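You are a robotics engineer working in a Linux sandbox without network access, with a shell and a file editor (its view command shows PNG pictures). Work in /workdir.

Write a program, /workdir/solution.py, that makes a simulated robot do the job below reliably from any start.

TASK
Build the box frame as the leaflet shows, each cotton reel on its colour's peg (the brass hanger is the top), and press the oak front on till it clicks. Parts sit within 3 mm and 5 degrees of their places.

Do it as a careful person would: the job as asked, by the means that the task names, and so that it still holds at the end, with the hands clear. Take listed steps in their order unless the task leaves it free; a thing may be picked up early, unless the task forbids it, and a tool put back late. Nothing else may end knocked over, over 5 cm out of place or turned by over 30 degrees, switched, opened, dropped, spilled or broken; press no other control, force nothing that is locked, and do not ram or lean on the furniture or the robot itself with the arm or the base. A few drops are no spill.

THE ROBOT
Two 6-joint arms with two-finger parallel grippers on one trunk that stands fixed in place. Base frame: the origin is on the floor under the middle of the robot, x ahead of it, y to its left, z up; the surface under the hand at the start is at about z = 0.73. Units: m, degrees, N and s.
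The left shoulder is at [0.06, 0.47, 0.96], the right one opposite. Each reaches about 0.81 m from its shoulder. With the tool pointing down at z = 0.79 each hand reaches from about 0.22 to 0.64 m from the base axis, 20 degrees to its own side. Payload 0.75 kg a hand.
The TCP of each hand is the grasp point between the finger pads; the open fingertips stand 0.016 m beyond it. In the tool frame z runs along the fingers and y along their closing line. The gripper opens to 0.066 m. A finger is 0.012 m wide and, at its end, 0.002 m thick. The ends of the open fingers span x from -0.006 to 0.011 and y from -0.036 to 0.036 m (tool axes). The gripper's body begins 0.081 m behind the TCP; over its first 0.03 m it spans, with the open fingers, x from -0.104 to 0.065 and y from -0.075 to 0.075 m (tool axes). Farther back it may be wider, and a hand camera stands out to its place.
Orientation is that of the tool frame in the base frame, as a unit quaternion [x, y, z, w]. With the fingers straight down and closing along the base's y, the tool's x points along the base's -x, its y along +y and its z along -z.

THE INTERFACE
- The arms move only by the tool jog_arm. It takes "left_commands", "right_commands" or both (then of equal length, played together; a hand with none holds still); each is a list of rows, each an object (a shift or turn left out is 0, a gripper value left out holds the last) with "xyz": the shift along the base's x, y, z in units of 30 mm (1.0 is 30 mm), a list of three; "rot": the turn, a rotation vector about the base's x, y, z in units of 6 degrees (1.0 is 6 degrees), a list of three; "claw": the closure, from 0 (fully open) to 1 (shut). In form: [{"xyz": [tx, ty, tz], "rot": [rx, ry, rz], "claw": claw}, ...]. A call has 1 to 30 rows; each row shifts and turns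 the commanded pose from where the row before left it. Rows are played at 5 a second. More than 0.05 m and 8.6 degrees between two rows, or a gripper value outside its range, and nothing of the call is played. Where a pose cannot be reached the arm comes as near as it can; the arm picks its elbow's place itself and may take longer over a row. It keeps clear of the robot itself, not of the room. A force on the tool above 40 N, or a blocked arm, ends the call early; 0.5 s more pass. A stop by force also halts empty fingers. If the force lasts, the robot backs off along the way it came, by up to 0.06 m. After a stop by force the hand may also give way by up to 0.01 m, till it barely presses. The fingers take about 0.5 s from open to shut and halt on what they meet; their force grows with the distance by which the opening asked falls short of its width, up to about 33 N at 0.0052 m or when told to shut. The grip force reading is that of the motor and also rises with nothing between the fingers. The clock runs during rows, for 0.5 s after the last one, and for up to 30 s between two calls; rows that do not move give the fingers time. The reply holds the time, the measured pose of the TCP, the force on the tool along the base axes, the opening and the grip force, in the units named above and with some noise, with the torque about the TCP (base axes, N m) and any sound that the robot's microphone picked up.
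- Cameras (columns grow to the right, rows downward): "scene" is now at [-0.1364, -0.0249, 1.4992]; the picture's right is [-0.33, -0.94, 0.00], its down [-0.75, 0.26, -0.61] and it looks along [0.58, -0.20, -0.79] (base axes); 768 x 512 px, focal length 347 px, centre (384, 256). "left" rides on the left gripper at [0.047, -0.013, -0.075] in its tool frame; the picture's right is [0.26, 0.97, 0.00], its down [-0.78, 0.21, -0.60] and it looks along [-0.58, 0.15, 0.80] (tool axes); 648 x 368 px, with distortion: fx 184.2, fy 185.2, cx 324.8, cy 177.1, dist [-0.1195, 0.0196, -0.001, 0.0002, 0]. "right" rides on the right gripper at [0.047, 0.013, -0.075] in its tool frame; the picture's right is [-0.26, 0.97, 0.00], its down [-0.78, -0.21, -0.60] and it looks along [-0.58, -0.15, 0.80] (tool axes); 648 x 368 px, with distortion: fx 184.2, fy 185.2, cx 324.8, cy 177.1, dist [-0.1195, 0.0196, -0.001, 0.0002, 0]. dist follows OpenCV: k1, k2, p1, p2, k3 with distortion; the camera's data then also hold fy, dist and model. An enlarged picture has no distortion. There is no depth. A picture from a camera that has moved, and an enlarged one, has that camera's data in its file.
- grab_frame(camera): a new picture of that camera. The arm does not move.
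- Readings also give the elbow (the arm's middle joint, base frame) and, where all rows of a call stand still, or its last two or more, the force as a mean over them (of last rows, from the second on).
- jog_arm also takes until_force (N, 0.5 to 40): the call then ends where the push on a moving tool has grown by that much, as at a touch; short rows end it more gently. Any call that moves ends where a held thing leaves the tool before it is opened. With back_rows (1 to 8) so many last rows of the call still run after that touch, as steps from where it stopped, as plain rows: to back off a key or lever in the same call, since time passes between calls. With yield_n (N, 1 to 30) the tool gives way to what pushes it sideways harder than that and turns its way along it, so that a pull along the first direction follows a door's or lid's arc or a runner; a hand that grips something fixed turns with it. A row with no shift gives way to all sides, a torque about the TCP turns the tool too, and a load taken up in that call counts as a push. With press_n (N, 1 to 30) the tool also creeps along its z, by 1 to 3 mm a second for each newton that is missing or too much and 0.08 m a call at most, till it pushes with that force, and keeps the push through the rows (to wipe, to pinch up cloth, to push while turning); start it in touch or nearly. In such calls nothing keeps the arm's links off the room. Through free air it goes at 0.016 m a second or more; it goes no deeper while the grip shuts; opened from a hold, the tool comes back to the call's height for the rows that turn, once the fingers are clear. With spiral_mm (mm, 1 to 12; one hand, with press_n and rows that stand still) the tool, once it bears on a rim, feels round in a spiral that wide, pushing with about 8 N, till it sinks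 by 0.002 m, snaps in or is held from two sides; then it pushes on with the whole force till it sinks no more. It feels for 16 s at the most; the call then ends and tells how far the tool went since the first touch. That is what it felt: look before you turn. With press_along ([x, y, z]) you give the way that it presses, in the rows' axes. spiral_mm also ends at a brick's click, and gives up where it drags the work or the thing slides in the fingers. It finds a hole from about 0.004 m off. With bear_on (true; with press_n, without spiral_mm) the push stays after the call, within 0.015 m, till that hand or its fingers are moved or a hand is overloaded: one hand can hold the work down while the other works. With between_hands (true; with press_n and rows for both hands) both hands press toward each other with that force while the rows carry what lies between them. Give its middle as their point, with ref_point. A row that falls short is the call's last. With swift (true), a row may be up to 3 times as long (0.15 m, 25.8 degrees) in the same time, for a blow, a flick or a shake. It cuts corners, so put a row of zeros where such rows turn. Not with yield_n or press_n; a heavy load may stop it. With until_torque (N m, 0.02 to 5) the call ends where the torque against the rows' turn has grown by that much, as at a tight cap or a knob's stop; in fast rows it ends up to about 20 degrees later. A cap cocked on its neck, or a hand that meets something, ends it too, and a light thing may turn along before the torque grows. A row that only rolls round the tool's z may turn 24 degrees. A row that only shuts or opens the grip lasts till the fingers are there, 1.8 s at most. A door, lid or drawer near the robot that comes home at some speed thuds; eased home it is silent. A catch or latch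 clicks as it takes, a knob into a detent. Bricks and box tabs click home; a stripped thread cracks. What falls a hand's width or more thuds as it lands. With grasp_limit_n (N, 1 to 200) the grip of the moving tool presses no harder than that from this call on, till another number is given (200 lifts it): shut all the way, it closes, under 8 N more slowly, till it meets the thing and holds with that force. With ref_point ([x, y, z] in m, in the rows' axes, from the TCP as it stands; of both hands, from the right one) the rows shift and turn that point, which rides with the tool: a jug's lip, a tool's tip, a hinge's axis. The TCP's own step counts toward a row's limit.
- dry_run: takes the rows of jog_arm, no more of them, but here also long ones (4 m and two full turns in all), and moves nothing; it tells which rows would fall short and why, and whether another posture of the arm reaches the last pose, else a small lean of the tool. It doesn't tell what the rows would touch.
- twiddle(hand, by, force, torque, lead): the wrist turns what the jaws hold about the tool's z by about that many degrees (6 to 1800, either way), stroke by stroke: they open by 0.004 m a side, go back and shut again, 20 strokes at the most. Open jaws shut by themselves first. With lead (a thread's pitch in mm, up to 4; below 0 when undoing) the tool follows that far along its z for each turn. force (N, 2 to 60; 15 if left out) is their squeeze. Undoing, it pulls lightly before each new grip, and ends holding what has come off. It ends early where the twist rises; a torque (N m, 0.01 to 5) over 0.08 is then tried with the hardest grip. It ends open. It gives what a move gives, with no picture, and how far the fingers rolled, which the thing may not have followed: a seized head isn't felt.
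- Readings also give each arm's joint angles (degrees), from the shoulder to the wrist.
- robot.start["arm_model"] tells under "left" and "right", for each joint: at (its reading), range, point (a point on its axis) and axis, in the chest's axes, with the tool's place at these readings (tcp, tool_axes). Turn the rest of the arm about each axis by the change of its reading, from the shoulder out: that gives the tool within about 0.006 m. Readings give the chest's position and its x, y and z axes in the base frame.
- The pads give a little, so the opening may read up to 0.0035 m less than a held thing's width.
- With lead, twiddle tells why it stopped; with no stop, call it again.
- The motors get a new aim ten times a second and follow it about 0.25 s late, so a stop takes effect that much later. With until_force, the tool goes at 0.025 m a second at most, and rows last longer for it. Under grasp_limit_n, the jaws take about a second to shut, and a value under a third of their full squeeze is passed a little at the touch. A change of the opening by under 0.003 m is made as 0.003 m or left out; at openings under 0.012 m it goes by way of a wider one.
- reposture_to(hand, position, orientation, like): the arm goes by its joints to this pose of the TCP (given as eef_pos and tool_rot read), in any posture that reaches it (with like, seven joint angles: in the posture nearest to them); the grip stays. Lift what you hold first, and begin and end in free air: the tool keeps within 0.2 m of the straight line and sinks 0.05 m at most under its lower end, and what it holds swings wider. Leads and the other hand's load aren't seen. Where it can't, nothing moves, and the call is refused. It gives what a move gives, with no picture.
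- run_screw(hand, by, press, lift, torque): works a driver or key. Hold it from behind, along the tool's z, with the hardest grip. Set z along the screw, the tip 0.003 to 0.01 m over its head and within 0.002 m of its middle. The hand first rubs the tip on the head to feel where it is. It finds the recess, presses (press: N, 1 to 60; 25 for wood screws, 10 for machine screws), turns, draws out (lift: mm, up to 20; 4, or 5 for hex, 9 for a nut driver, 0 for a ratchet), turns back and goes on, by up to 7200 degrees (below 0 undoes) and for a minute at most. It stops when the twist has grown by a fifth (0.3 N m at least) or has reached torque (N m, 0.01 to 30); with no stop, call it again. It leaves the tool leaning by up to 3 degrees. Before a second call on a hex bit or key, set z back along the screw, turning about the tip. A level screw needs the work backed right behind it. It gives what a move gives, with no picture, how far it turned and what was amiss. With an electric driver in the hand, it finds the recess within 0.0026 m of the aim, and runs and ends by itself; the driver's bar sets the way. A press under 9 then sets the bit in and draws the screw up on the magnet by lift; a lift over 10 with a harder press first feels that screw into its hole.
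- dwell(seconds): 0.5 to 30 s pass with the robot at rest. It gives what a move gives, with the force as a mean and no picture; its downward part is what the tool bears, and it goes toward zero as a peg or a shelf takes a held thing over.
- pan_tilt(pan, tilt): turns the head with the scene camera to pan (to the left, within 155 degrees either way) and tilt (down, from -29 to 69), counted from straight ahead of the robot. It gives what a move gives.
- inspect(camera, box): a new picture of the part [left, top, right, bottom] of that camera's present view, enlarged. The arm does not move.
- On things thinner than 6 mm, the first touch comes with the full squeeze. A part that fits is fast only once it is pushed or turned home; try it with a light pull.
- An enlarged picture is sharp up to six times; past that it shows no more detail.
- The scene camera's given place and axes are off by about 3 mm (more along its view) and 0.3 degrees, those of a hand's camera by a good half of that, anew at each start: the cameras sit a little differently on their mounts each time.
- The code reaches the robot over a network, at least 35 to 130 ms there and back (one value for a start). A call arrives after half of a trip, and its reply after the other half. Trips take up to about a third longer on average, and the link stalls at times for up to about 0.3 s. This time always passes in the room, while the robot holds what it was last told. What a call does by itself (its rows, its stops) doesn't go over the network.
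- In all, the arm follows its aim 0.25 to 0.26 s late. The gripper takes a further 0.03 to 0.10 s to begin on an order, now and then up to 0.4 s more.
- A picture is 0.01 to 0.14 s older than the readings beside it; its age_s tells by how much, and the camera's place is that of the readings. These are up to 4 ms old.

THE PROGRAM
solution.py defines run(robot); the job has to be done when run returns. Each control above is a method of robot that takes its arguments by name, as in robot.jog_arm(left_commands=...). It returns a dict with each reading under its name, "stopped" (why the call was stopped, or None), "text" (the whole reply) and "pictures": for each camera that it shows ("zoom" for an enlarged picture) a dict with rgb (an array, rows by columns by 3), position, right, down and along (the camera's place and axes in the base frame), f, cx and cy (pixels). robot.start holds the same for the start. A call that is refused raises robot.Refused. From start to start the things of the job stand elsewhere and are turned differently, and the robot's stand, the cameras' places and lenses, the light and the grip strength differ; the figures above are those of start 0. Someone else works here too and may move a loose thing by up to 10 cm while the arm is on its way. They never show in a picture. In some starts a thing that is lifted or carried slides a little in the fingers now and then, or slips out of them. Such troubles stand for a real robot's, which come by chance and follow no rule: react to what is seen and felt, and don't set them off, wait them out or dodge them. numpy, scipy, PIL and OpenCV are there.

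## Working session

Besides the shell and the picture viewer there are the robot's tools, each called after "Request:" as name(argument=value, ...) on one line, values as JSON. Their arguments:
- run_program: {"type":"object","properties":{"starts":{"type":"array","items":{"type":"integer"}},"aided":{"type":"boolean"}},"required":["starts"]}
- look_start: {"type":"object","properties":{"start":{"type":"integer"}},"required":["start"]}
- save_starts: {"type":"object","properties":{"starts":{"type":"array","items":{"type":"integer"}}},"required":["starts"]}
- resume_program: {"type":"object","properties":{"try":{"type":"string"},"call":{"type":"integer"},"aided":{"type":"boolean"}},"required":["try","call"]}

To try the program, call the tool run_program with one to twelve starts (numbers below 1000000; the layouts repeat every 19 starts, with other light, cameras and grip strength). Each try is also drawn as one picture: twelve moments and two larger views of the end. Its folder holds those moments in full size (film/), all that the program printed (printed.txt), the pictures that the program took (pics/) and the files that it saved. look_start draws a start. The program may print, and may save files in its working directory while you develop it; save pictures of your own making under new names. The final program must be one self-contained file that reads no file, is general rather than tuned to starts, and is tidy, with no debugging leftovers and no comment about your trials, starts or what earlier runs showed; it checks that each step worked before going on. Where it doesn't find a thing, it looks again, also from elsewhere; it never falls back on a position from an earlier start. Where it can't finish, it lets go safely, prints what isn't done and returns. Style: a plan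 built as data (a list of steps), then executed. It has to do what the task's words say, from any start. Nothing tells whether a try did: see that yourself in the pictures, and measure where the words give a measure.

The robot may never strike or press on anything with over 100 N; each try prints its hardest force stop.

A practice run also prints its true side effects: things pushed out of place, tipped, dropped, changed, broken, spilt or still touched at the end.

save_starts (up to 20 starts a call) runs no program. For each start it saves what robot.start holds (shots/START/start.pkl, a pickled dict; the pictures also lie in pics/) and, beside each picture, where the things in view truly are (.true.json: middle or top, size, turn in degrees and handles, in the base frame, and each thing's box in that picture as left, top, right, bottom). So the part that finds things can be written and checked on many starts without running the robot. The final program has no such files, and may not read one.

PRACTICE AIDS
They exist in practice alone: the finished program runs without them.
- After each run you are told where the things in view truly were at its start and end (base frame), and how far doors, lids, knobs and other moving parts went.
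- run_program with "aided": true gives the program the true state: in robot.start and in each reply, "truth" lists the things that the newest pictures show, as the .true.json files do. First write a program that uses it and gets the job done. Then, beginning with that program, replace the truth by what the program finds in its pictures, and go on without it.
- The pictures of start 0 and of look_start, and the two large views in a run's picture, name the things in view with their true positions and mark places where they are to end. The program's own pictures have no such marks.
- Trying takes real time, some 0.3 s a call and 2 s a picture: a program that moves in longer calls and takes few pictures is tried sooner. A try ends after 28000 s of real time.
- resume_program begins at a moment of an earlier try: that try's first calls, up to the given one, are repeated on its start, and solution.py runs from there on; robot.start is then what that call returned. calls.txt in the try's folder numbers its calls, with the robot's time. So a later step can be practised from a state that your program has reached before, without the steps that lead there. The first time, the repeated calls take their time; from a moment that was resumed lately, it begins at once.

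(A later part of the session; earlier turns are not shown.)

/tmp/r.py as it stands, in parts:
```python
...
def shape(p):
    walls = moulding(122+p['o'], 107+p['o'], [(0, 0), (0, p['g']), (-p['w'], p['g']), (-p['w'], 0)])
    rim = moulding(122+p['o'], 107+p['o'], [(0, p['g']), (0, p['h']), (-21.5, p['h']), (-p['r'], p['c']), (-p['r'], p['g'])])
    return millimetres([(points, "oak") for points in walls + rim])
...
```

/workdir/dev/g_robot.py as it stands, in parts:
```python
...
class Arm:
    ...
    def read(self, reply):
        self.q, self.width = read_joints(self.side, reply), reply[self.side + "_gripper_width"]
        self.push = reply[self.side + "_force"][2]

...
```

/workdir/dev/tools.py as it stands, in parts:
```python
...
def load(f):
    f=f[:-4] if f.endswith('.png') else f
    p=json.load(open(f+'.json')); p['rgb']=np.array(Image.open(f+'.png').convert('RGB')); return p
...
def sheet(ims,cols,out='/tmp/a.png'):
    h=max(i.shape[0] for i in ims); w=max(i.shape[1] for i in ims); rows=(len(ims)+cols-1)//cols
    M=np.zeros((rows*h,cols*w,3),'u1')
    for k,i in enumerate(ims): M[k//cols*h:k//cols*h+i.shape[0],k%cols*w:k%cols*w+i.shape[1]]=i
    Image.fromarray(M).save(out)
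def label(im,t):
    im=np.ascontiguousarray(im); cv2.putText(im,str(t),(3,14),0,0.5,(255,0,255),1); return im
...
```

```bash
cd /workdir && cat dev/i_bench.py dev/f_belief.py; sed -n 1,5p runs/039_start126/calls.txt; ls runs/039_start126/pics | sed -n '1,10p'
```

```text
# ---------------------------------------------------------------- the workbench: finding and following things

class Thing(Frame):
    def __init__(self, belief, name, kind):
        super().__init__(belief, np.eye(4), loose(0, 0))
        self.name, self.kind, self.is_reel = name, kind, kind.mark in REEL_COLOURS
        self.placed = self.known = self.watched = False

    def put(self, local, freedom, carrier=None):
        super().put(local, freedom, carrier)
        self.placed = self.known = True


@lru_cache(32)
def joined(*pieces):
    """One body from several, each given as (body, flattened pose). Each strip shades the felt or the rack more."""
    whole = Body([part for body, T in pieces for part in moved(body.parts, np.reshape(T, (4, 4)))])
    strips = len(pieces) - 1
    for solid in whole.solids:
        solid.colour -= {"felt": 0.1 * strips, "rack": 0.045 * (strips - len(RACK_SLOTS))}.get(solid.material, 0)
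    return whole


def flat(shifts, spin, T):
    """The freedom (mm, degrees) of a thing at T to slide and spin on the table, along its own axes."""
    return loose((shifts, shifts, 0.2), (0.05, 0.05, spin), inv(T))


class Bench:
    """The robot and all that it knows of the things in front of it."""

    def __init__(self, robot):
        self.robot, self.belief, self.reply = robot, Belief(), robot.start
        self.arms = self.left, self.right = [Arm(robot, self.belief, side, self.take_in) for side in SHOULDER]
        self.fingers = {arm: Frame(self.belief, np.eye(4), loose(0.3, 0.4), arm) for arm in self.arms}
        self.things, self.head, self.clicked = [], None, False
        self.brink = np.inf    # the table is known to reach this near to the robot
        self.back, self.rack = self.add("back", BACK), self.add("rack", RACK)
        self.leaflet, self.wall = self.add("leaflet", LEAFLET), self.add("wall", Kind(WALL, WALL, "wall", []))

    def add(self, name, kind):
        self.things.append(Thing(self.belief, name, kind))
        return self.things[-1]

    def take_in(self, reply):
        self.reply = reply
        self.clicked |= any(sound in str(reply.get("heard")) for sound in ("snap", "click"))
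        for arm in self.arms:
            arm.read(reply)

    def other(self, arm):
        return self.left if arm is self.right else self.right

    def named(self, name):
        return next((thing for thing in self.things if thing.name == name), None)

    def load(self, carrier):
        return [thing for thing in self.things if thing.known and thing.carrier is carrier]

    def aim_head(self, pan=-8, tilt=49):
        self.take_in(self.robot.pan_tilt(pan=pan, tilt=tilt))
        picture = self.robot.grab_frame(camera="scene")["pictures"]["scene"]
        self.head = Camera(self.robot, self.belief, "scene", picture, camera_pose(picture), loose((3, 3, 5), 0.3))

    def riders(self, thing):
        """The strips that stand in a thing; they are matched as one body with it."""
        return [t for t in self.load(thing) if len(t.kind.twins) == 2]

    def figure(self, thing):
        if thing not in (self.back, self.rack):
            return thing.kind.body
        pieces = [(thing.kind.body, np.eye(4))] + [(t.kind.body, t.local) for t in self.riders(thing)]
        return joined(*[(body, tuple(T.round(4).ravel())) for body, T in pieces])

    def scenery(self, *but):
        """All that may hide a thing or show behind it."""
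        things = [t for t in self.things if t.known and t not in but]
        whole = [t for t in things if not set(self.riders(t)) & set(but)]
        skipped = [rider for thing in [*but, *whole] for rider in self.riders(thing)]
        things = [(self.figure(t) if t in whole else t.kind.body, t.T) for t in things if t not in skipped]
        return things + self.left.bodies() + self.right.bodies() + [(TRUNK, np.eye(4))]

    def grip_axes(self, thing):
        """Turns a step of a held thing about the finger pads, in the tool's axes, into a step in its own frame."""
        return np.kron(np.eye(2), thing.local[:3, :3].T) @ lever(FINGERTIP - 6 * MM * UP, thing.local[:3, 3])

    def doubt(self, thing):
        """How a thing may have shifted unnoticed."""
        if thing.carrier in self.arms:
            return self.grip_axes(thing) @ loose((3, 0.3, 3), (3, 4, 0.3))
        rest = thing.kind.rests[0]
        if thing.carrier is self.rack or abs(thing.T[2, 3] - rest[2, 3]) < 2 * MM:
            return flat(4, 2, thing.T)
        return loose((2, 2, 4), 0.4 / norm(thing.kind.body.high - thing.kind.body.low), inv(thing.T))

    def match(self, view, frame, body, others, least):
        """Fit a body near its believed pose, and learn from that if it matches at least so well."""
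        view.T, T = view.camera.T, frame.T
        slopes = frame.slopes(T[:3, 3]) - view.camera.slopes(T[:3, 3])
        floor = loose(0.12 + 0.25 * norm(T[:3, 3] - view.eye), 0.08)
        before = slopes @ self.belief.spread @ slopes.T + floor @ floor.T
        fit = Fit(view, body, T, np.linalg.cholesky(before), others)
        if fit.passes(least):
            self.belief.learn(slopes, step_between(T, fit.T), before, fit.spread)
        return fit

    def reading(self, thing, views, lead):
        """Fit a thing in each of the views, beginning with one of them; returns the fits and the belief after them."""
        fits = {}
        for view in sorted(views, key=lambda view: view is not lead):
            least = max([FAIR_MATCH] + [0.65 * fit.match for fit in fits.values() if fit.passes()])
            fits[view] = self.match(view, thing, self.figure(thing), self.scenery(thing), least)
        return [fits[view] for view in views], self.belief.snapshot()

    def observe(self, thing, *views):
        """Learn from views of a thing; tells whether it was seen (None: it is hidden).

        Unless it matches well where it should be, it is also sought farther off, beginning with each view in turn.
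        """
        doubt, undo, best, weights = self.doubt(thing), self.belief.snapshot(), (-1, [], None), None
        scopes = (1, 3) if thing.carrier in self.arms and views[1:] else (1,)
        for scope, lead in [(0, views[0]), *itertools.product(scopes, views)]:
            if best[0] < 0.9 - 0.1 * scope:
                undo()
                thing.blur(scope * doubt)
                fits, adopt = self.reading(thing, views, lead)
                weights = weights or [np.clip(fit.expected, 1, 60) for fit in fits]
                score = np.average([fit.match for fit in fits], weights=weights) - 0.07 * scope
                best = max(best, (score, fits, adopt), key=lambda item: item[0])
        _, fits, adopt = best
        adopt()
        if any(fit.passes() for fit in fits):
            return True
        return False if any(fit.expected > 20 and fit.match < 0.35 for fit in fits) else None

    def observe_fingers(self, arm, view):
        hand = hand_body(round(arm.width / MM))
        others = [(Body(hand.parts[2:], 9), arm.T)] + [item for item in self.scenery() if item[0] is not hand]
        self.match(view, self.fingers[arm], Body(finger_shape(arm.width), MM), others, 0.6)

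    def chart(self, camera, x, y, width=0.85):
        middle = np.array([x, y, TABLE])
        for arm in self.arms:
            arm.drift()
        return Chart(camera.enlarge_at(middle, width), camera, middle)

    def find_wall(self, chart):
        """The wall on the right ends where the table's hue begins."""
        x, y = np.meshgrid(np.arange(0.3, 0.6, 0.01), np.arange(-0.85, -0.55, 0.002))
        at = chart.project(np.dstack([x, y, np.full_like(x, TABLE)]))
        hue = np.median(cv2.remap(chart.tints, np.float32(at), None, cv2.INTER_LINEAR)[..., 1:], 1)
        edge = y[np.argmax(norm(hue - tints(np.log(COLOURS["table"]))[1:]) < norm(hue - np.median(hue[:40], 0))), 0]
        self.wall.put(shift(0, edge, TABLE), loose(0, 0))

    def taken(self, thing):
        """The places on the table where other things stand."""
        return [(t.kind.hull, t.T) for t in self.load(None) if t is not thing]

    def find(self, thing, charts, hints=()):
        """Seek a thing all over the table, and at the poses given as hints."""
        body, others = self.figure(thing), self.scenery(thing)
        pattern = thing.kind.pattern or body
        taken = self.taken(thing)
        rough = [(score, T, chart) for chart in charts
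                 for score, T in chart.candidates(pattern, thing.kind.rests, taken, 3)]
        for T in hints:
            chart = min(charts, key=lambda chart: norm(chart.middle - T[:3, 3]))
            rough.append((chart.likeness(chart.swatch(pattern, T, others, 600))[0], T, chart))
        rough.sort(key=lambda item: -item[0])
        size, best = norm(body.high - body.low), (0, None)
        freedom = loose((30 * size + 2, 30 * size + 2, 0), (0, 0, 4 if len(thing.kind.rests) > 1 else 0))
        for (_, T, chart), flip in itertools.product(rough[:5], headings(180 if thing is self.back else 360)):
            fit = Fit(chart, body, T @ flip, freedom, others)
            swatch = chart.swatch(pattern, fit.T, others, 1500)
            if fit.count > 10 and chart.bears(swatch, thing.kind.mark):
                merit = fit.match * chart.likeness(swatch)[0]
                best = max(best, (merit, fit.T, chart), key=lambda item: item[0])
        if best[0] > (0.1 if thing is self.leaflet else 0.25):
            thing.put(best[1], flat(8, 1.5, best[1]))
            self.observe(thing, best[2])

    def find_fallen(self, thing, charts, hints):
        """Seek a small part, however it lies, in charts of the same place from several cameras."""
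        for landmark in (self.back, self.rack):
            self.observe(landmark, *charts)
        kind, body, others, undo = thing.kind, thing.kind.body, self.scenery(thing), self.belief.snapshot()
        freedom = loose(3, np.minimum(0.4 / (body.high - body.low)[[2, 0, 0]], 10))

        def likeliest(poses):
            return sorted(poses, key=lambda T: sum(c.likeness(c.swatch(body, T, others, 600))[0] for c in charts))[-2:]

        def variants(T):
            return [shift(*T[:3, 3]) @ slant for slant in SLANTS] if thing.is_reel else [T, T @ turn(x=np.pi)]

        def trial(T, lead):
            undo()
            thing.put(T, freedom)
            fits, adopt = self.reading(thing, charts, lead)
            score = np.average([fit.match for fit in fits], weights=[np.clip(fit.expected, 12, 60) for fit in fits])
            coloured = any(fit.passes() and chart.bears(chart.swatch(body, thing.T, others, 600), kind.mark)
                           for fit, chart in zip(fits, charts))
            sunk = (apply(thing.T, body.corners)[:, 2].min() < TABLE - 5 * MM
                    or clearance(thing.T[None, :3, 3], [(RACK.hull, self.rack.T)]) < 0)
            upright = min(0.03 * thing.T[2, 2], 0.15 * thing.T[2, 2])
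            return score * (1 if coloured and not sunk else 0.5) + upright, thing.T, adopt

        fallen = [shift(z=-drop) @ thing.T for drop in np.arange(0, thing.T[2, 3] - TABLE, 6 * MM)]
        toppled = [[T @ pose((0, -side * way * MM, 0), (side * 72 * DEG, 0, 0))
                    for T in fallen[-6:] for way in (10, 15, 20)] for side in (-1, 1)]
        groups = [hints, fallen, *toppled,
                  [T for _, T in charts[0].candidates(body, kind.rests, self.taken(thing), 2)],
                  *map(variants, tumbled(kind, charts, others, 6))]
        trials = [trial(T, charts[0]) for group in groups for T in likeliest(group)]
        for count in (3, 1):
            best = sorted(trials, key=lambda item: -item[0])[:count]
            trials += [trial(T, lead) for _, T, _ in best for lead in charts]
            trials += [trial(T, charts[0]) for T in likeliest(variants(best[0][1]))]
        score, _, adopt = max(trials, key=lambda item: item[0])
        (adopt if score > 0.55 else undo)()


# ---------------------------------------------------------------- what is believed about poses, and how surely

class Belief:
    """One Kalman filter over the errors of all poses and joint readings."""

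    def __init__(self):
        self.spread, self.members = np.zeros((0, 0)), []

    def enrol(self, member, freedom):
        first = len(self.spread)
        self.spread = block_diag(self.spread, freedom @ freedom.T)
        self.members.append(member)
        return slice(first, len(self.spread))

    def snapshot(self):
        """A function that brings back the belief as it is now."""
        spread, states = self.spread.copy(), [dict(vars(member)) for member in self.members]

        def restore():
            self.spread = spread.copy()
            for member, state in zip(self.members, states):
                vars(member).update(state)
        return restore

    def learn(self, slopes, step, before, after):
        """Take in that slopes @ errors was found to be step, its spread narrowing from before to after."""
        gain = np.linalg.solve(before, slopes @ self.spread).T
        self.spread -= gain @ (before - after) @ gain.T
        self.spread = (self.spread + self.spread.T) / 2
        for member in self.members:
            member.correct(gain[member.slot] @ step)

    def recast(self, slot, rows, freedom):
        """The errors in a slot become rows @ errors, plus fresh ones."""
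        self.spread[slot] = rows @ self.spread
        self.spread[:, slot] = self.spread @ rows.T
        self.spread[slot, slot] += freedom @ freedom.T

    def fade(self, slot, keep, freedom):
        """The errors in a slot shrink to these shares, and fresh ones are added."""
        self.recast(slot, np.eye(len(self.spread))[slot] * np.reshape(keep, (-1, 1)), freedom)


def lever(origin, point):
    """Turns a step about origin into the same motion as a step about point."""
    M = np.eye(6)
    M[:3, 3:] = np.cross(np.eye(3), point - origin).T
    return M


class Frame:
    """An uncertain pose, in the room or on a carrier; its errors are counted along its own axes."""

    def __init__(self, belief, local, freedom, carrier=None):
        self.belief, self.local, self.carrier = belief, local, carrier
        self.slot = belief.enrol(self, freedom)

    @property
    def T(self):
        return self.carrier.T @ self.local if self.carrier else self.local

    def slopes(self, point):
        """How each error in the belief moves this frame, as a step about a point."""
        T = self.T
        slopes = self.carrier.slopes(point) if self.carrier else np.zeros((6, len(self.belief.spread)))
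        slopes[:, self.slot] = lever(T[:3, 3], point) @ np.kron(np.eye(2), T[:3, :3])
        return slopes

    def correct(self, step):
        self.local = self.local @ pose(step[:3], step[3:])

    def blur(self, freedom):
        self.belief.fade(self.slot, 1, freedom)

    def put(self, local, freedom, carrier=None):
        self.local, self.carrier = local, carrier
        self.belief.fade(self.slot, 0, freedom)

    def pass_to(self, carrier):
        """It stays where it is, and from now on moves with another carrier."""
        T = self.T
        rows = self.slopes(T[:3, 3]) - (carrier.slopes(T[:3, 3]) if carrier else 0)
        self.belief.recast(self.slot, np.kron(np.eye(2), T[:3, :3].T) @ rows, loose(0, 0))
        self.local, self.carrier = (inv(carrier.T) @ T if carrier else T), carrier
1 3.6 s jog_arm
2 6.9 s jog_arm
3 8.0 s pan_tilt
4 8.2 s grab_frame
5 8.3 s inspect
000_left.json
000_left.png
000_right.json
000_right.png
000_scene.json
000_scene.png
005_scene.json
005_scene.png
006_zoom.json
006_zoom.png
```

```bash
cd /workdir && cat runs/039_start126/pics/006_zoom.json; echo; python - <<'E'
import json,glob,os
run='runs/039_start126'
calls=[l.split() for l in open(run+'/calls.txt')]
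print(len(calls))
fs=sorted(glob.glob(run+'/pics/*.json'))
out=[]
for f in fs:
    d=json.load(open(f)); n=int(os.path.basename(f).split('_')[0])
    p=d.get('position')
    t=calls[n-2][1] if n>=2 else 0
    out.append((n,t,'H' if p[2]>1.4 else 'h'))
print(' '.join(f'{n}:{float(t):.0f}' for n,t,k in out if k=='H' and float(t)>600))
E
cat dev/tools.py | sed -n 1,102p
```

```text
{"position": [-0.1298, -0.0107, 1.5035], "right": [-0.1368, -0.9906, 0.0], "down": [-0.7469, 0.1031, -0.6569], "along": [0.6508, -0.0899, -0.7539], "f": 918.6, "cx": 38.3, "cy": 246.4, "age_s": 0.073}
987
import sys,pickle,json,glob,os,time
from PIL import Image
for f in sorted(glob.glob('/workdir/dev/[a-w]_*.py')): exec(compile(open(f).read(),f,'exec'))
exec(open('/workdir/dev/par.py').read())
np.set_printoptions(precision=2,suppress=True,linewidth=200)
def load(f):
    f=f[:-4] if f.endswith('.png') else f
    p=json.load(open(f+'.json')); p['rgb']=np.array(Image.open(f+'.png').convert('RGB')); return p
def draw(view,items,sc=2,crop=None):
    im=cv2.resize(np.clip(view.rgb,0,255).astype('u1'),None,fx=sc,fy=sc,interpolation=cv2.INTER_CUBIC)
    for it in items:
        if isinstance(it,Fit):
            if not hasattr(it,'edges'): continue
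            pts,good=it.edges.at,it.good
        elif isinstance(it,Edges): pts,good=it.at,np.full(len(it.at),2)
        else: pts,good=np.atleast_2d(it),np.full(len(np.atleast_2d(it)),2)
        for p,g in zip(pts,good):
            u,v=np.rint((p+0.5)*sc-0.5).astype(int)
            if 0<=u<im.shape[1]-1 and 0<=v<im.shape[0]-1: im[v:v+(2 if sc>1 else 1),u:u+(2 if sc>1 else 1)]=[(255,0,0),(0,255,0),(0,255,255)][int(g)]
    if crop: im=im[int(crop[1]*sc):int(crop[3]*sc),int(crop[0]*sc):int(crop[2]*sc)]
    return im
def sheet(ims,cols,out='/tmp/a.png'):
    h=max(i.shape[0] for i in ims); w=max(i.shape[1] for i in ims); rows=(len(ims)+cols-1)//cols
    M=np.zeros((rows*h,cols*w,3),'u1')
    for k,i in enumerate(ims): M[k//cols*h:k//cols*h+i.shape[0],k%cols*w:k%cols*w+i.shape[1]]=i
    Image.fromarray(M).save(out)
def label(im,t):
    im=np.ascontiguousarray(im); cv2.putText(im,str(t),(3,14),0,0.5,(255,0,255),1); return im
U=np.array([1e3]*3+[1/DEG]*3)
def rd(r,h): return pose(r[h+'_eef_pos'],Rotation.from_quat(r[h+'_tool_rot']).as_rotvec())
def untint(t): return np.clip(np.exp(t@np.linalg.inv(WEIGH_COLOUR*[2.2,3.4,3.4]))-25,0,255).astype('u1')
def render(view,scene,step=1):
    u,v=np.meshgrid(np.arange(0,view.size[0],step),np.arange(0,view.size[1],step))
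    return np.clip(np.exp(cast(view.eye,view.rays(np.stack([u,v],-1).reshape(-1,2)),scene)[1]),0,255).astype('u1').reshape(*u.shape,3)
class End(BaseException): pass
class Replay:
    Refused=type('Refused',(Exception,),{})
    def __init__(s,d,stop=None):
        s.d=glob.glob(f'/workdir/runs/{d}*')[0] if not os.path.isdir(f'/workdir/runs/{d}') else f'/workdir/runs/{d}'; s.start,s.calls=pickle.load(open(s.d+'/rec.pkl','rb')); s.k=0; s.stop=stop or len(s.calls)
        fs=sorted((f for f in glob.glob(s.d+'/pics/*.png') if '/000_' not in f[-16:]),key=lambda f:int(os.path.basename(f).split('_')[0])); s.files=dict(zip([k+1 for k,c in enumerate(s.calls) if c[2]["pictures"]][::-1],fs[::-1]))
    def reply(s,n):
        r=dict(s.calls[n-1][2]); r['pictures']={k:dict(p,rgb=np.array(Image.open(s.files[n]).convert('RGB'))) for k,p in r['pictures'].items()}; return r
    def __getattr__(s,name):
        def f(**kw):
            if s.k>=s.stop or s.calls[s.k][0]!=name: raise End(f'call {s.k+1} {name}')
            s.k+=1; return s.reply(s.k)
        return f
def replay(d,stop=None,src=None):
    """Run a solution on recorded replies; returns its globals and the locals of the frames where it ended."""
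    R=Replay(d,stop); G={'__name__':'sol'}; f=src or R.d+'/solution.py'; exec(compile(open(f).read(),f,'exec'),G); os.makedirs('/tmp/rp',exist_ok=True); os.chdir('/tmp/rp'); L={}
    try: G['run'](R)
    except End as e:
        print('END',e); tb=e.__traceback__
        while tb: L[tb.tb_frame.f_code.co_name]=dict(tb.tb_frame.f_locals); tb=tb.tb_next
    os.chdir('/workdir'); return G,L
if os.path.exists('/tmp/a.png'): os.remove('/tmp/a.png')
def track(run,side):
    """per jog call of one arm: n, t, rows, aim, q, torque, width"""
    R=Replay(run); q=read_joints(side,R.start); A=forward(side,q-np.array([0,.5,.5,0,0,0])*(q[1]+q[2]+q[4]-np.pi)); out=[]
    for n,(name,kw,r) in enumerate(R.calls,1):
        if side+'_eef_pos' not in r: continue
        rows=kw.get(side+'_commands',[])
        for row in rows: A=nudged(A,np.r_[np.array(row.get('xyz',[0,0,0]))*.03,np.array(row.get('rot',[0,0,0]))*6*DEG])
        q=read_joints(side,r)
        if r['stopped']: A=forward(side,q)
        if rows or name=='dwell': out.append((n,r['t'],len(rows),inverse(side,A,q),q,jacobian(side,q).T@np.r_[r[side+'_force'],np.cross(-HAND*forward(side,q)[:3,2],r[side+'_force'])],r[side+'_gripper_width'],A,r))
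    return out
def surveys(): return sorted(glob.glob('/workdir/runs/020_*'))+['/workdir/runs/019_start5']
def survey_charts(d):
    R=Replay(os.path.basename(d)); n=[k+1 for k,c in enumerate(R.calls) if c[0]=='inspect'][:3]
    return [Chart(R.reply(k)['pictures']['zoom'],None,[.47,-.48+j*CHART_WIDTH,TABLE]) for j,k in enumerate(n)], int(d.split('start')[1])%19
def pics_of(run):
    R=Replay(run); return R
def state(run,n):
    global REC
    R=Replay(run); REC=Rec(R); return load_state(REC,f'/workdir/runs/{run}/state/{n}.pkl'),R
def residuals(fit,body,least=6):
    e=fit.edges; off,st=Edges(e.view,body,fit.T,fit.others,6).nearest(5) if 0 else e.nearest(3.5); key=body.ends[e.ids]; out=[]
    for k in np.unique(key,axis=0):
        m=(key==k).all(1)
        if m.sum()<least: continue
        ok=m&(st>0); a,b=body.corners[k]*1e3; sl=e.slopes[m,:3].mean(0)@fit.T[:3,:3]*1e-3
        out.append(f"{a} {b} n{m.sum()} found{ok.sum()/m.sum():.1f} off {np.median(off[ok]) if ok.any() else 0:.2f}px  px/mm {sl}")
    return out
def is_grip(c): 
    rows=[v for k,v in c[1].items() if k.endswith('_commands')]
    return c[0]=='jog_arm' and 'claw' in rows[0][0] and len(rows[0])==3 and all(np.abs(r['xyz']).max()<1e-9 for r in rows[0])
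class Loose(Replay):
    def __getattr__(s,name):
        def f(**kw):
            sync=lambda c:c[0]!='jog_arm' or is_grip(c)
            k=s.k
            while k<s.stop and not sync(s.calls[k]): k+=1
            if not sync((name,kw)):
                s.k=k; r=s.calls[max(j for j in range(k) if 'left_eef_pos' in s.calls[j][2])][2]; return dict(r,pictures={})
            if k>=s.stop or s.calls[k][0]!=name or s.calls[k][1].get('camera')!=kw.get('camera'): raise End(f'call {k+1} {name} {kw.get("camera")}')
            s.k=k+1; return s.reply(s.k)
        return f
def rerun(d,first=0,stop=None,src='/workdir/solution.py'):
    R=Loose(d,stop); G={'__name__':'sol'}; exec(compile(open(src).read(),src,'exec'),G); out='/tmp/rp/'+d; os.makedirs(out,exist_ok=True); os.chdir(out)
    G['log']=lambda *a:G['LOG'].append(f'[{R.k}] '+' '.join(str(x) for x in a)); G['dump_state']=lambda *a:0; G['DRAW']=False
    return R,GTraceback (most recent call last):
  File "<stdin>", line 10, in <module>
IndexError: list index out of range
```

```bash
cd /workdir && cat > /tmp/idx.py <<'E'
import json,glob,os
def index(run):
    run=glob.glob(f'/workdir/runs/{run}')[0]
    calls=[l.split() for l in open(run+'/calls.txt')]
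    pc=[c for c in calls if c[3] in('inspect','grab_frame')]
    fs=sorted((f for f in glob.glob(run+'/pics/*.json') if '/000_' not in f[-16:]),key=lambda f:int(os.path.basename(f).split('_')[0]))
    assert len(fs)==len(pc),(len(fs),len(pc))
    out=[]
    for f,c in zip(fs,pc):
        d=json.load(open(f)); p=d['position']
        out.append((int(c[0]),float(c[1]),'H' if p[2]>1.4 else 'h',f[:-5]+'.png',p))
    return out,calls
E
python - <<'E'
exec(open('/tmp/idx.py').read())
out,calls=index('039_start126')
print(' '.join(f'{n}:{t:.0f}' for n,t,k,f,p in out if k=='H' and t>600))
print(set(' '.join(c[3:]) for c in calls))
E
```

```text
345:611 358:638 362:645 372:662 377:676 387:694 391:699 402:716 406:722 415:740 419:748 435:774 451:799 455:809 464:827 468:835 482:858 486:867 497:886 512:917 516:923 530:948 536:968 546:988 551:1000 565:1026 577:1044 590:1065 602:1088 606:1102 615:1118 620:1130 632:1152 636:1166 646:1184 650:1194 660:1214 670:1234 682:1258 695:1289 708:1311 712:1340 723:1360 727:1370 740:1395 754:1422 765:1442 775:1468 787:1488 791:1516 801:1534 805:1543 821:1573 826:1590 838:1609 841:1613 844:1618 847:1621 850:1623 854:1628 856:1634 864:1648 867:1652 870:1655 874:1662 875:1663 879:1675 887:1684 890:1691 893:1696 896:1701 899:1706 903:1714 907:1724 915:1734 918:1740 921:1745 924:1750 928:1758 932:1770 940:1780 943:1786 946:1791 949:1797 952:1803 955:1809 958:1814 962:1822 985:1877
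{'grab_frame', 'inspect', 'jog_arm', 'pan_tilt'}
```

```bash
cd /workdir && cat > /tmp/hv.py <<'E'
import sys
exec(open('/workdir/dev/tools.py').read())
exec(open('/tmp/idx.py').read())
def crop_at(f,point,size=0.36,px=300):
    p=load(f); d=np.array(point)-p['position']; z=d@p['along']
    u=p['cx']+p['f']*(d@p['right'])/z; v=p['cy']+p['f']*(d@p['down'])/z; r=p['f']*size/2/z
    s=px/(2*r); M=np.array([[s,0,-(u-r)*s],[0,s,-(v-r)*s]])
    return cv2.warpAffine(p['rgb'],M,(px,px),flags=cv2.INTER_AREA)
E
python - <<'E'
exec(open('/tmp/hv.py').read())
out,calls=index('039_start126')
ims=[label(crop_at(f,(0.40,-0.13,0.77),0.42,250),f'{n} {t:.0f}s') for n,t,k,f,p in out if k=='H' and 850<t<1700]
sheet(ims,7)
E
```

```text
(no output)
```

View /tmp/a.png

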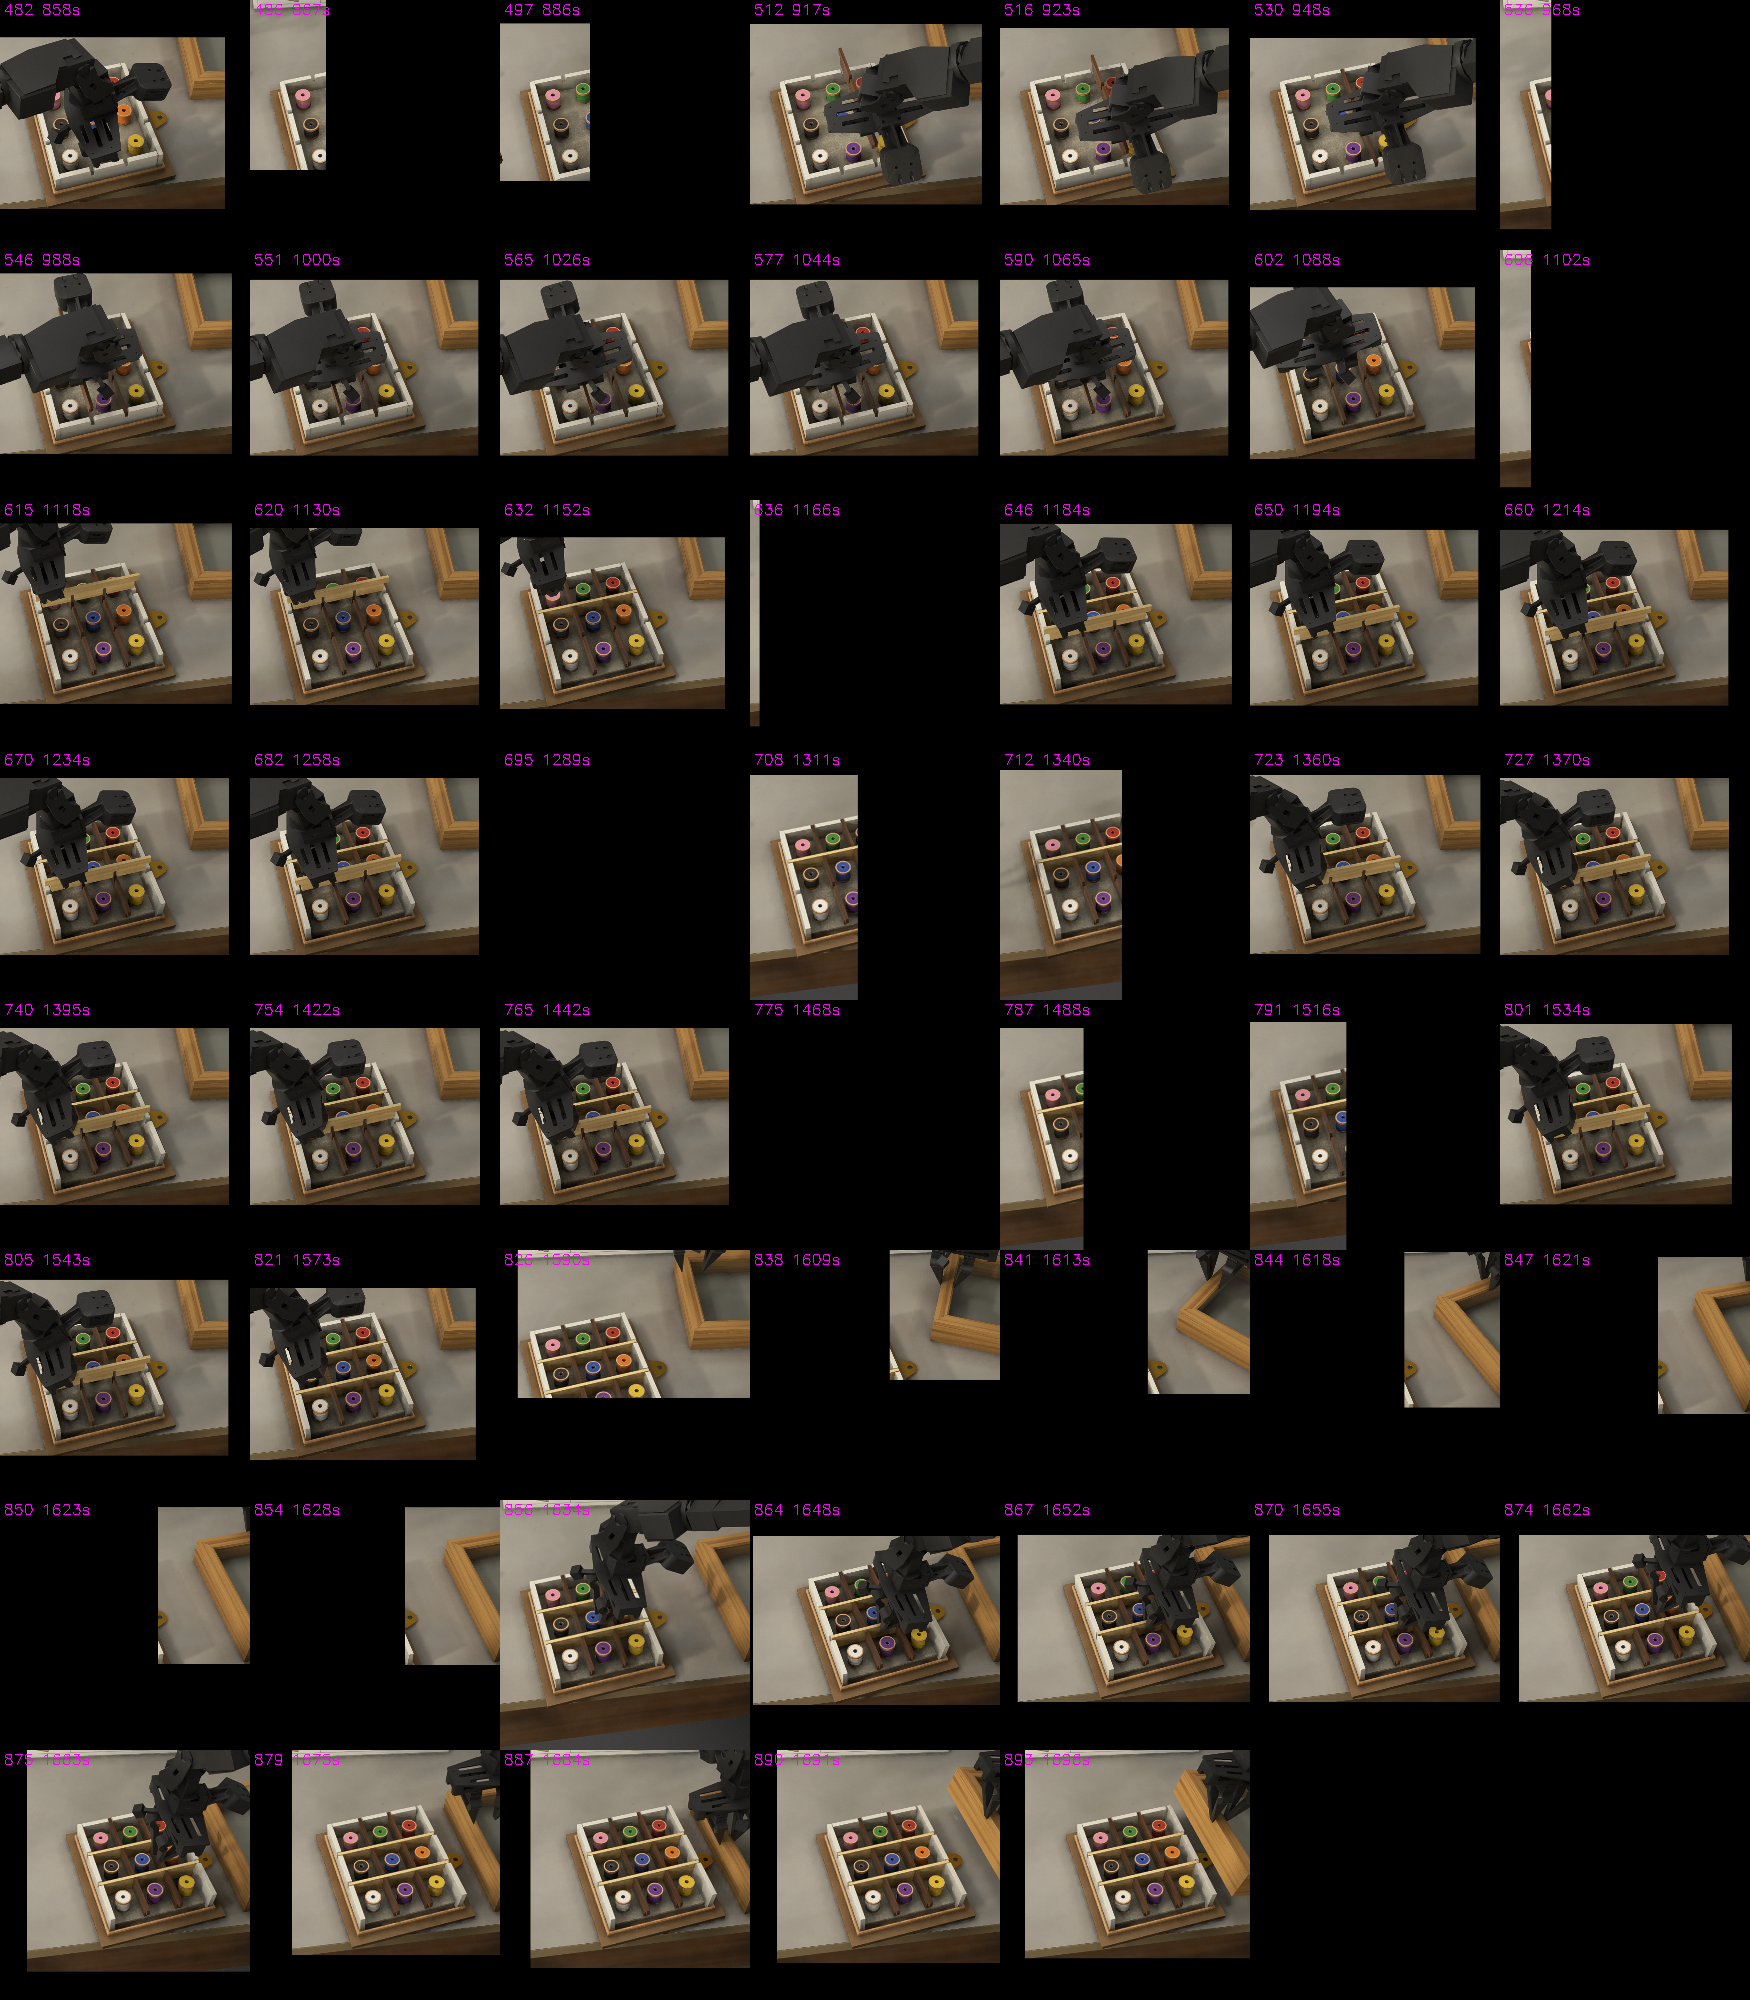

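```bash
cd /workdir && python - <<'E'
exec(open('/tmp/hv.py').read())
out,calls=index('039_start126')
ims=[]
for n,t,k,f,p in out:
    if 551<=n<=593:
        im=load(f)['rgb']; s=600/im.shape[1]
        ims.append(label(cv2.resize(im,None,fx=s,fy=s,interpolation=cv2.INTER_AREA),f'{n} {t:.0f}s'))
sheet(ims,3)
E
sed -n 545,604p runs/039_start126/calls.txt | awk '{printf "%s:%s:%s ", $1,$2,substr($4,1,1)}'; cat dev/c_shapes.py | sed -n 1,75p
```

```text
545:987.5:j 546:987.6:i 547:987.8:i 548:988.0:i 549:997.4:j 550:999.4:j 551:999.6:i 552:999.7:i 553:999.9:i 554:1008.8:j 555:1010.7:j 556:1012.7:j 557:1014.8:j 558:1016.4:j 559:1017.8:j 560:1019.5:j 561:1021.1:j 562:1022.3:j 563:1023.8:j 564:1026.0:j 565:1026.1:i 566:1026.2:i 567:1026.4:i 568:1031.5:j 569:1033.4:j 570:1035.0:j 571:1036.6:j 572:1037.9:j 573:1039.3:j 574:1040.5:j 575:1042.0:j 576:1044.2:j 577:1044.3:i 578:1044.5:i 579:1044.6:i 580:1049.6:j 581:1051.5:j 582:1053.1:j 583:1054.7:j 584:1056.2:j 585:1057.6:j 586:1059.1:j 587:1060.5:j 588:1062.7:j 589:1064.7:j 590:1064.9:i 591:1065.0:i 592:1065.2:i 593:1074.3:j 594:1076.2:j 595:1077.8:j 596:1079.5:j 597:1080.9:j 598:1082.3:j 599:1083.6:j 600:1085.0:j 601:1087.7:j 602:1087.8:i 603:1088.0:i 604:1088.1:i 

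# ---------------------------------------------------------------- the kit, its rack, the room and the hands (mm)

PEGS = [(x, y) for y in (55, 0, -55) for x in (-65, 0, 65)]


def back_shape():
    """The origin is under the middle of the board; x runs along it and y toward the hanger."""
    rim = moulding(100, 85, [(3.2, 10), (3.2, 18.3), (7.8, 18.3), (7.8, 10)])
    pegs = [lathe([(2.95, 20), (2.95, 35.8), (1.7, 38)], x, y, 16) for x, y in PEGS]
    return millimetres([(slabs((122, 106.8, 2.7), (122, 106.8, 9.8)), "board"),
                        (slabs((94.5, 79.5, 10), (94.5, 79.5, 19), (93.5, 78.5, 20)), "felt"),
                        (lathe([(14.7, 2), (14.7, 3.2)], 0, 121.5, 16) + block(-22.3, 22.3, 106, 107, 2, 3.2), "brass")]
                       + [(points, "oak") for points in rim] + [(points, "beech") for points in pegs])


def strip_shape(material, thickness, middles, ends):
    """A strip along x about its centre, from the right halves of its middle pieces and its right end pieces."""
    outlines = [half + [(-x, z) for x, z in half] for half in middles]
    outlines += [[(side * x, z) for x, z in piece] for piece in ends for side in (-1, 1)]
    return millimetres([([(x, side * thickness / 2, z) for x, z in outline for side in (-1, 1)], material)
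                        for outline in outlines])


def lining_shape(end, notch):
    return strip_shape("paint", 8, [[(end, 7), (end, -20.6), (end - 1.5, -21)],
                                    [(notch - 2.8, 7), (notch - 2.8, 17.3), (notch - 4.2, 21)]],
                       [[(notch + 2.8, 7), (notch + 2.8, 17.3), (notch + 4.2, 21), (end, 21), (end, 7)]])


def long_divider_shape():
    return strip_shape("walnut", 5, [[(94.25, -0.2), (94.25, -13.2), (92.45, -16)],
                                     [(29.5, -0.2), (29.5, 13), (28.15, 16)]],
                       [[(35.5, -0.2), (35.5, 13), (36.85, 16), (94.25, 16), (94.25, -0.2)],
                        [(94.25, 16), (103, 16), (103, 3.4), (94.25, 3.4)]])


def short_divider_shape():
    return strip_shape("birch", 5, [[(79.25, 0.2), (79.25, 16)], [(24.5, 0.2), (24.5, -13), (23.15, -16)]],
                       [[(30.5, 0.2), (30.5, -13), (31.85, -16), (77.45, -16), (79.25, -13), (79.25, 0.2)],
                        [(79.25, 16), (88, 16), (88, 3.4), (79.25, 3.4)]])


def reel_shape(colour):
    return millimetres([(lathe([(13, -13.9), (13, -10)]), "beech"), (lathe([(13, 10), (13, 13.9)]), "beech"),
                        (lathe([(12.15, -10), (12.15, 10)]), colour),
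                        (lathe([(11.05, -13.95), (11.05, 13.95)]), colour),
                        (lathe([(3.75, -14), (3.75, 14)], count=12), "hole")])


def front_shape():
    walls = moulding(122, 107, [(0, 0), (0, 46.5), (-12.2, 46.5), (-12.2, 0)])
    rim = moulding(122, 107, [(0, 46.5), (0, 54), (-21.8, 54), (-24, 51.8), (-24, 46.5)])
    return millimetres([(points, "oak") for points in walls + rim])


RACK_SLOTS = (np.arange(8) - 3.5) * 36


def rack_shape():
    gaps = np.repeat([4.7, 3.2], 4)
    teeth = [block(x - 5.5, x + 5.5, a, b, 6, 15.5) for x in (-55, 55)
             for a, b in zip([-142, *(RACK_SLOTS + gaps)], [*(RACK_SLOTS - gaps), 140.5])]
    return millimetres([(points, "rack") for points in [block(-65, 65, -142, 140.5, 0, 6)] + teeth])


def leaflet_shape():
    """The sheet, then its title and figures. The origin is the middle of its foot; it leans back toward +x."""
    figures = [block(-0.5, 0, y - 32, y + 32, z - 28, z + 28) for y in (-135, 0, 135) for z in (45, 212)]
    parts = [(block(0, 3, -210, 210, 0, 300), "paper"), (block(-0.5, 0, -190, 195, 268, 288), "table")]
    return moved(millimetres(parts + [(points, "rack") for points in figures]), turn(y=30 * DEG))


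def moved(parts, T):
```

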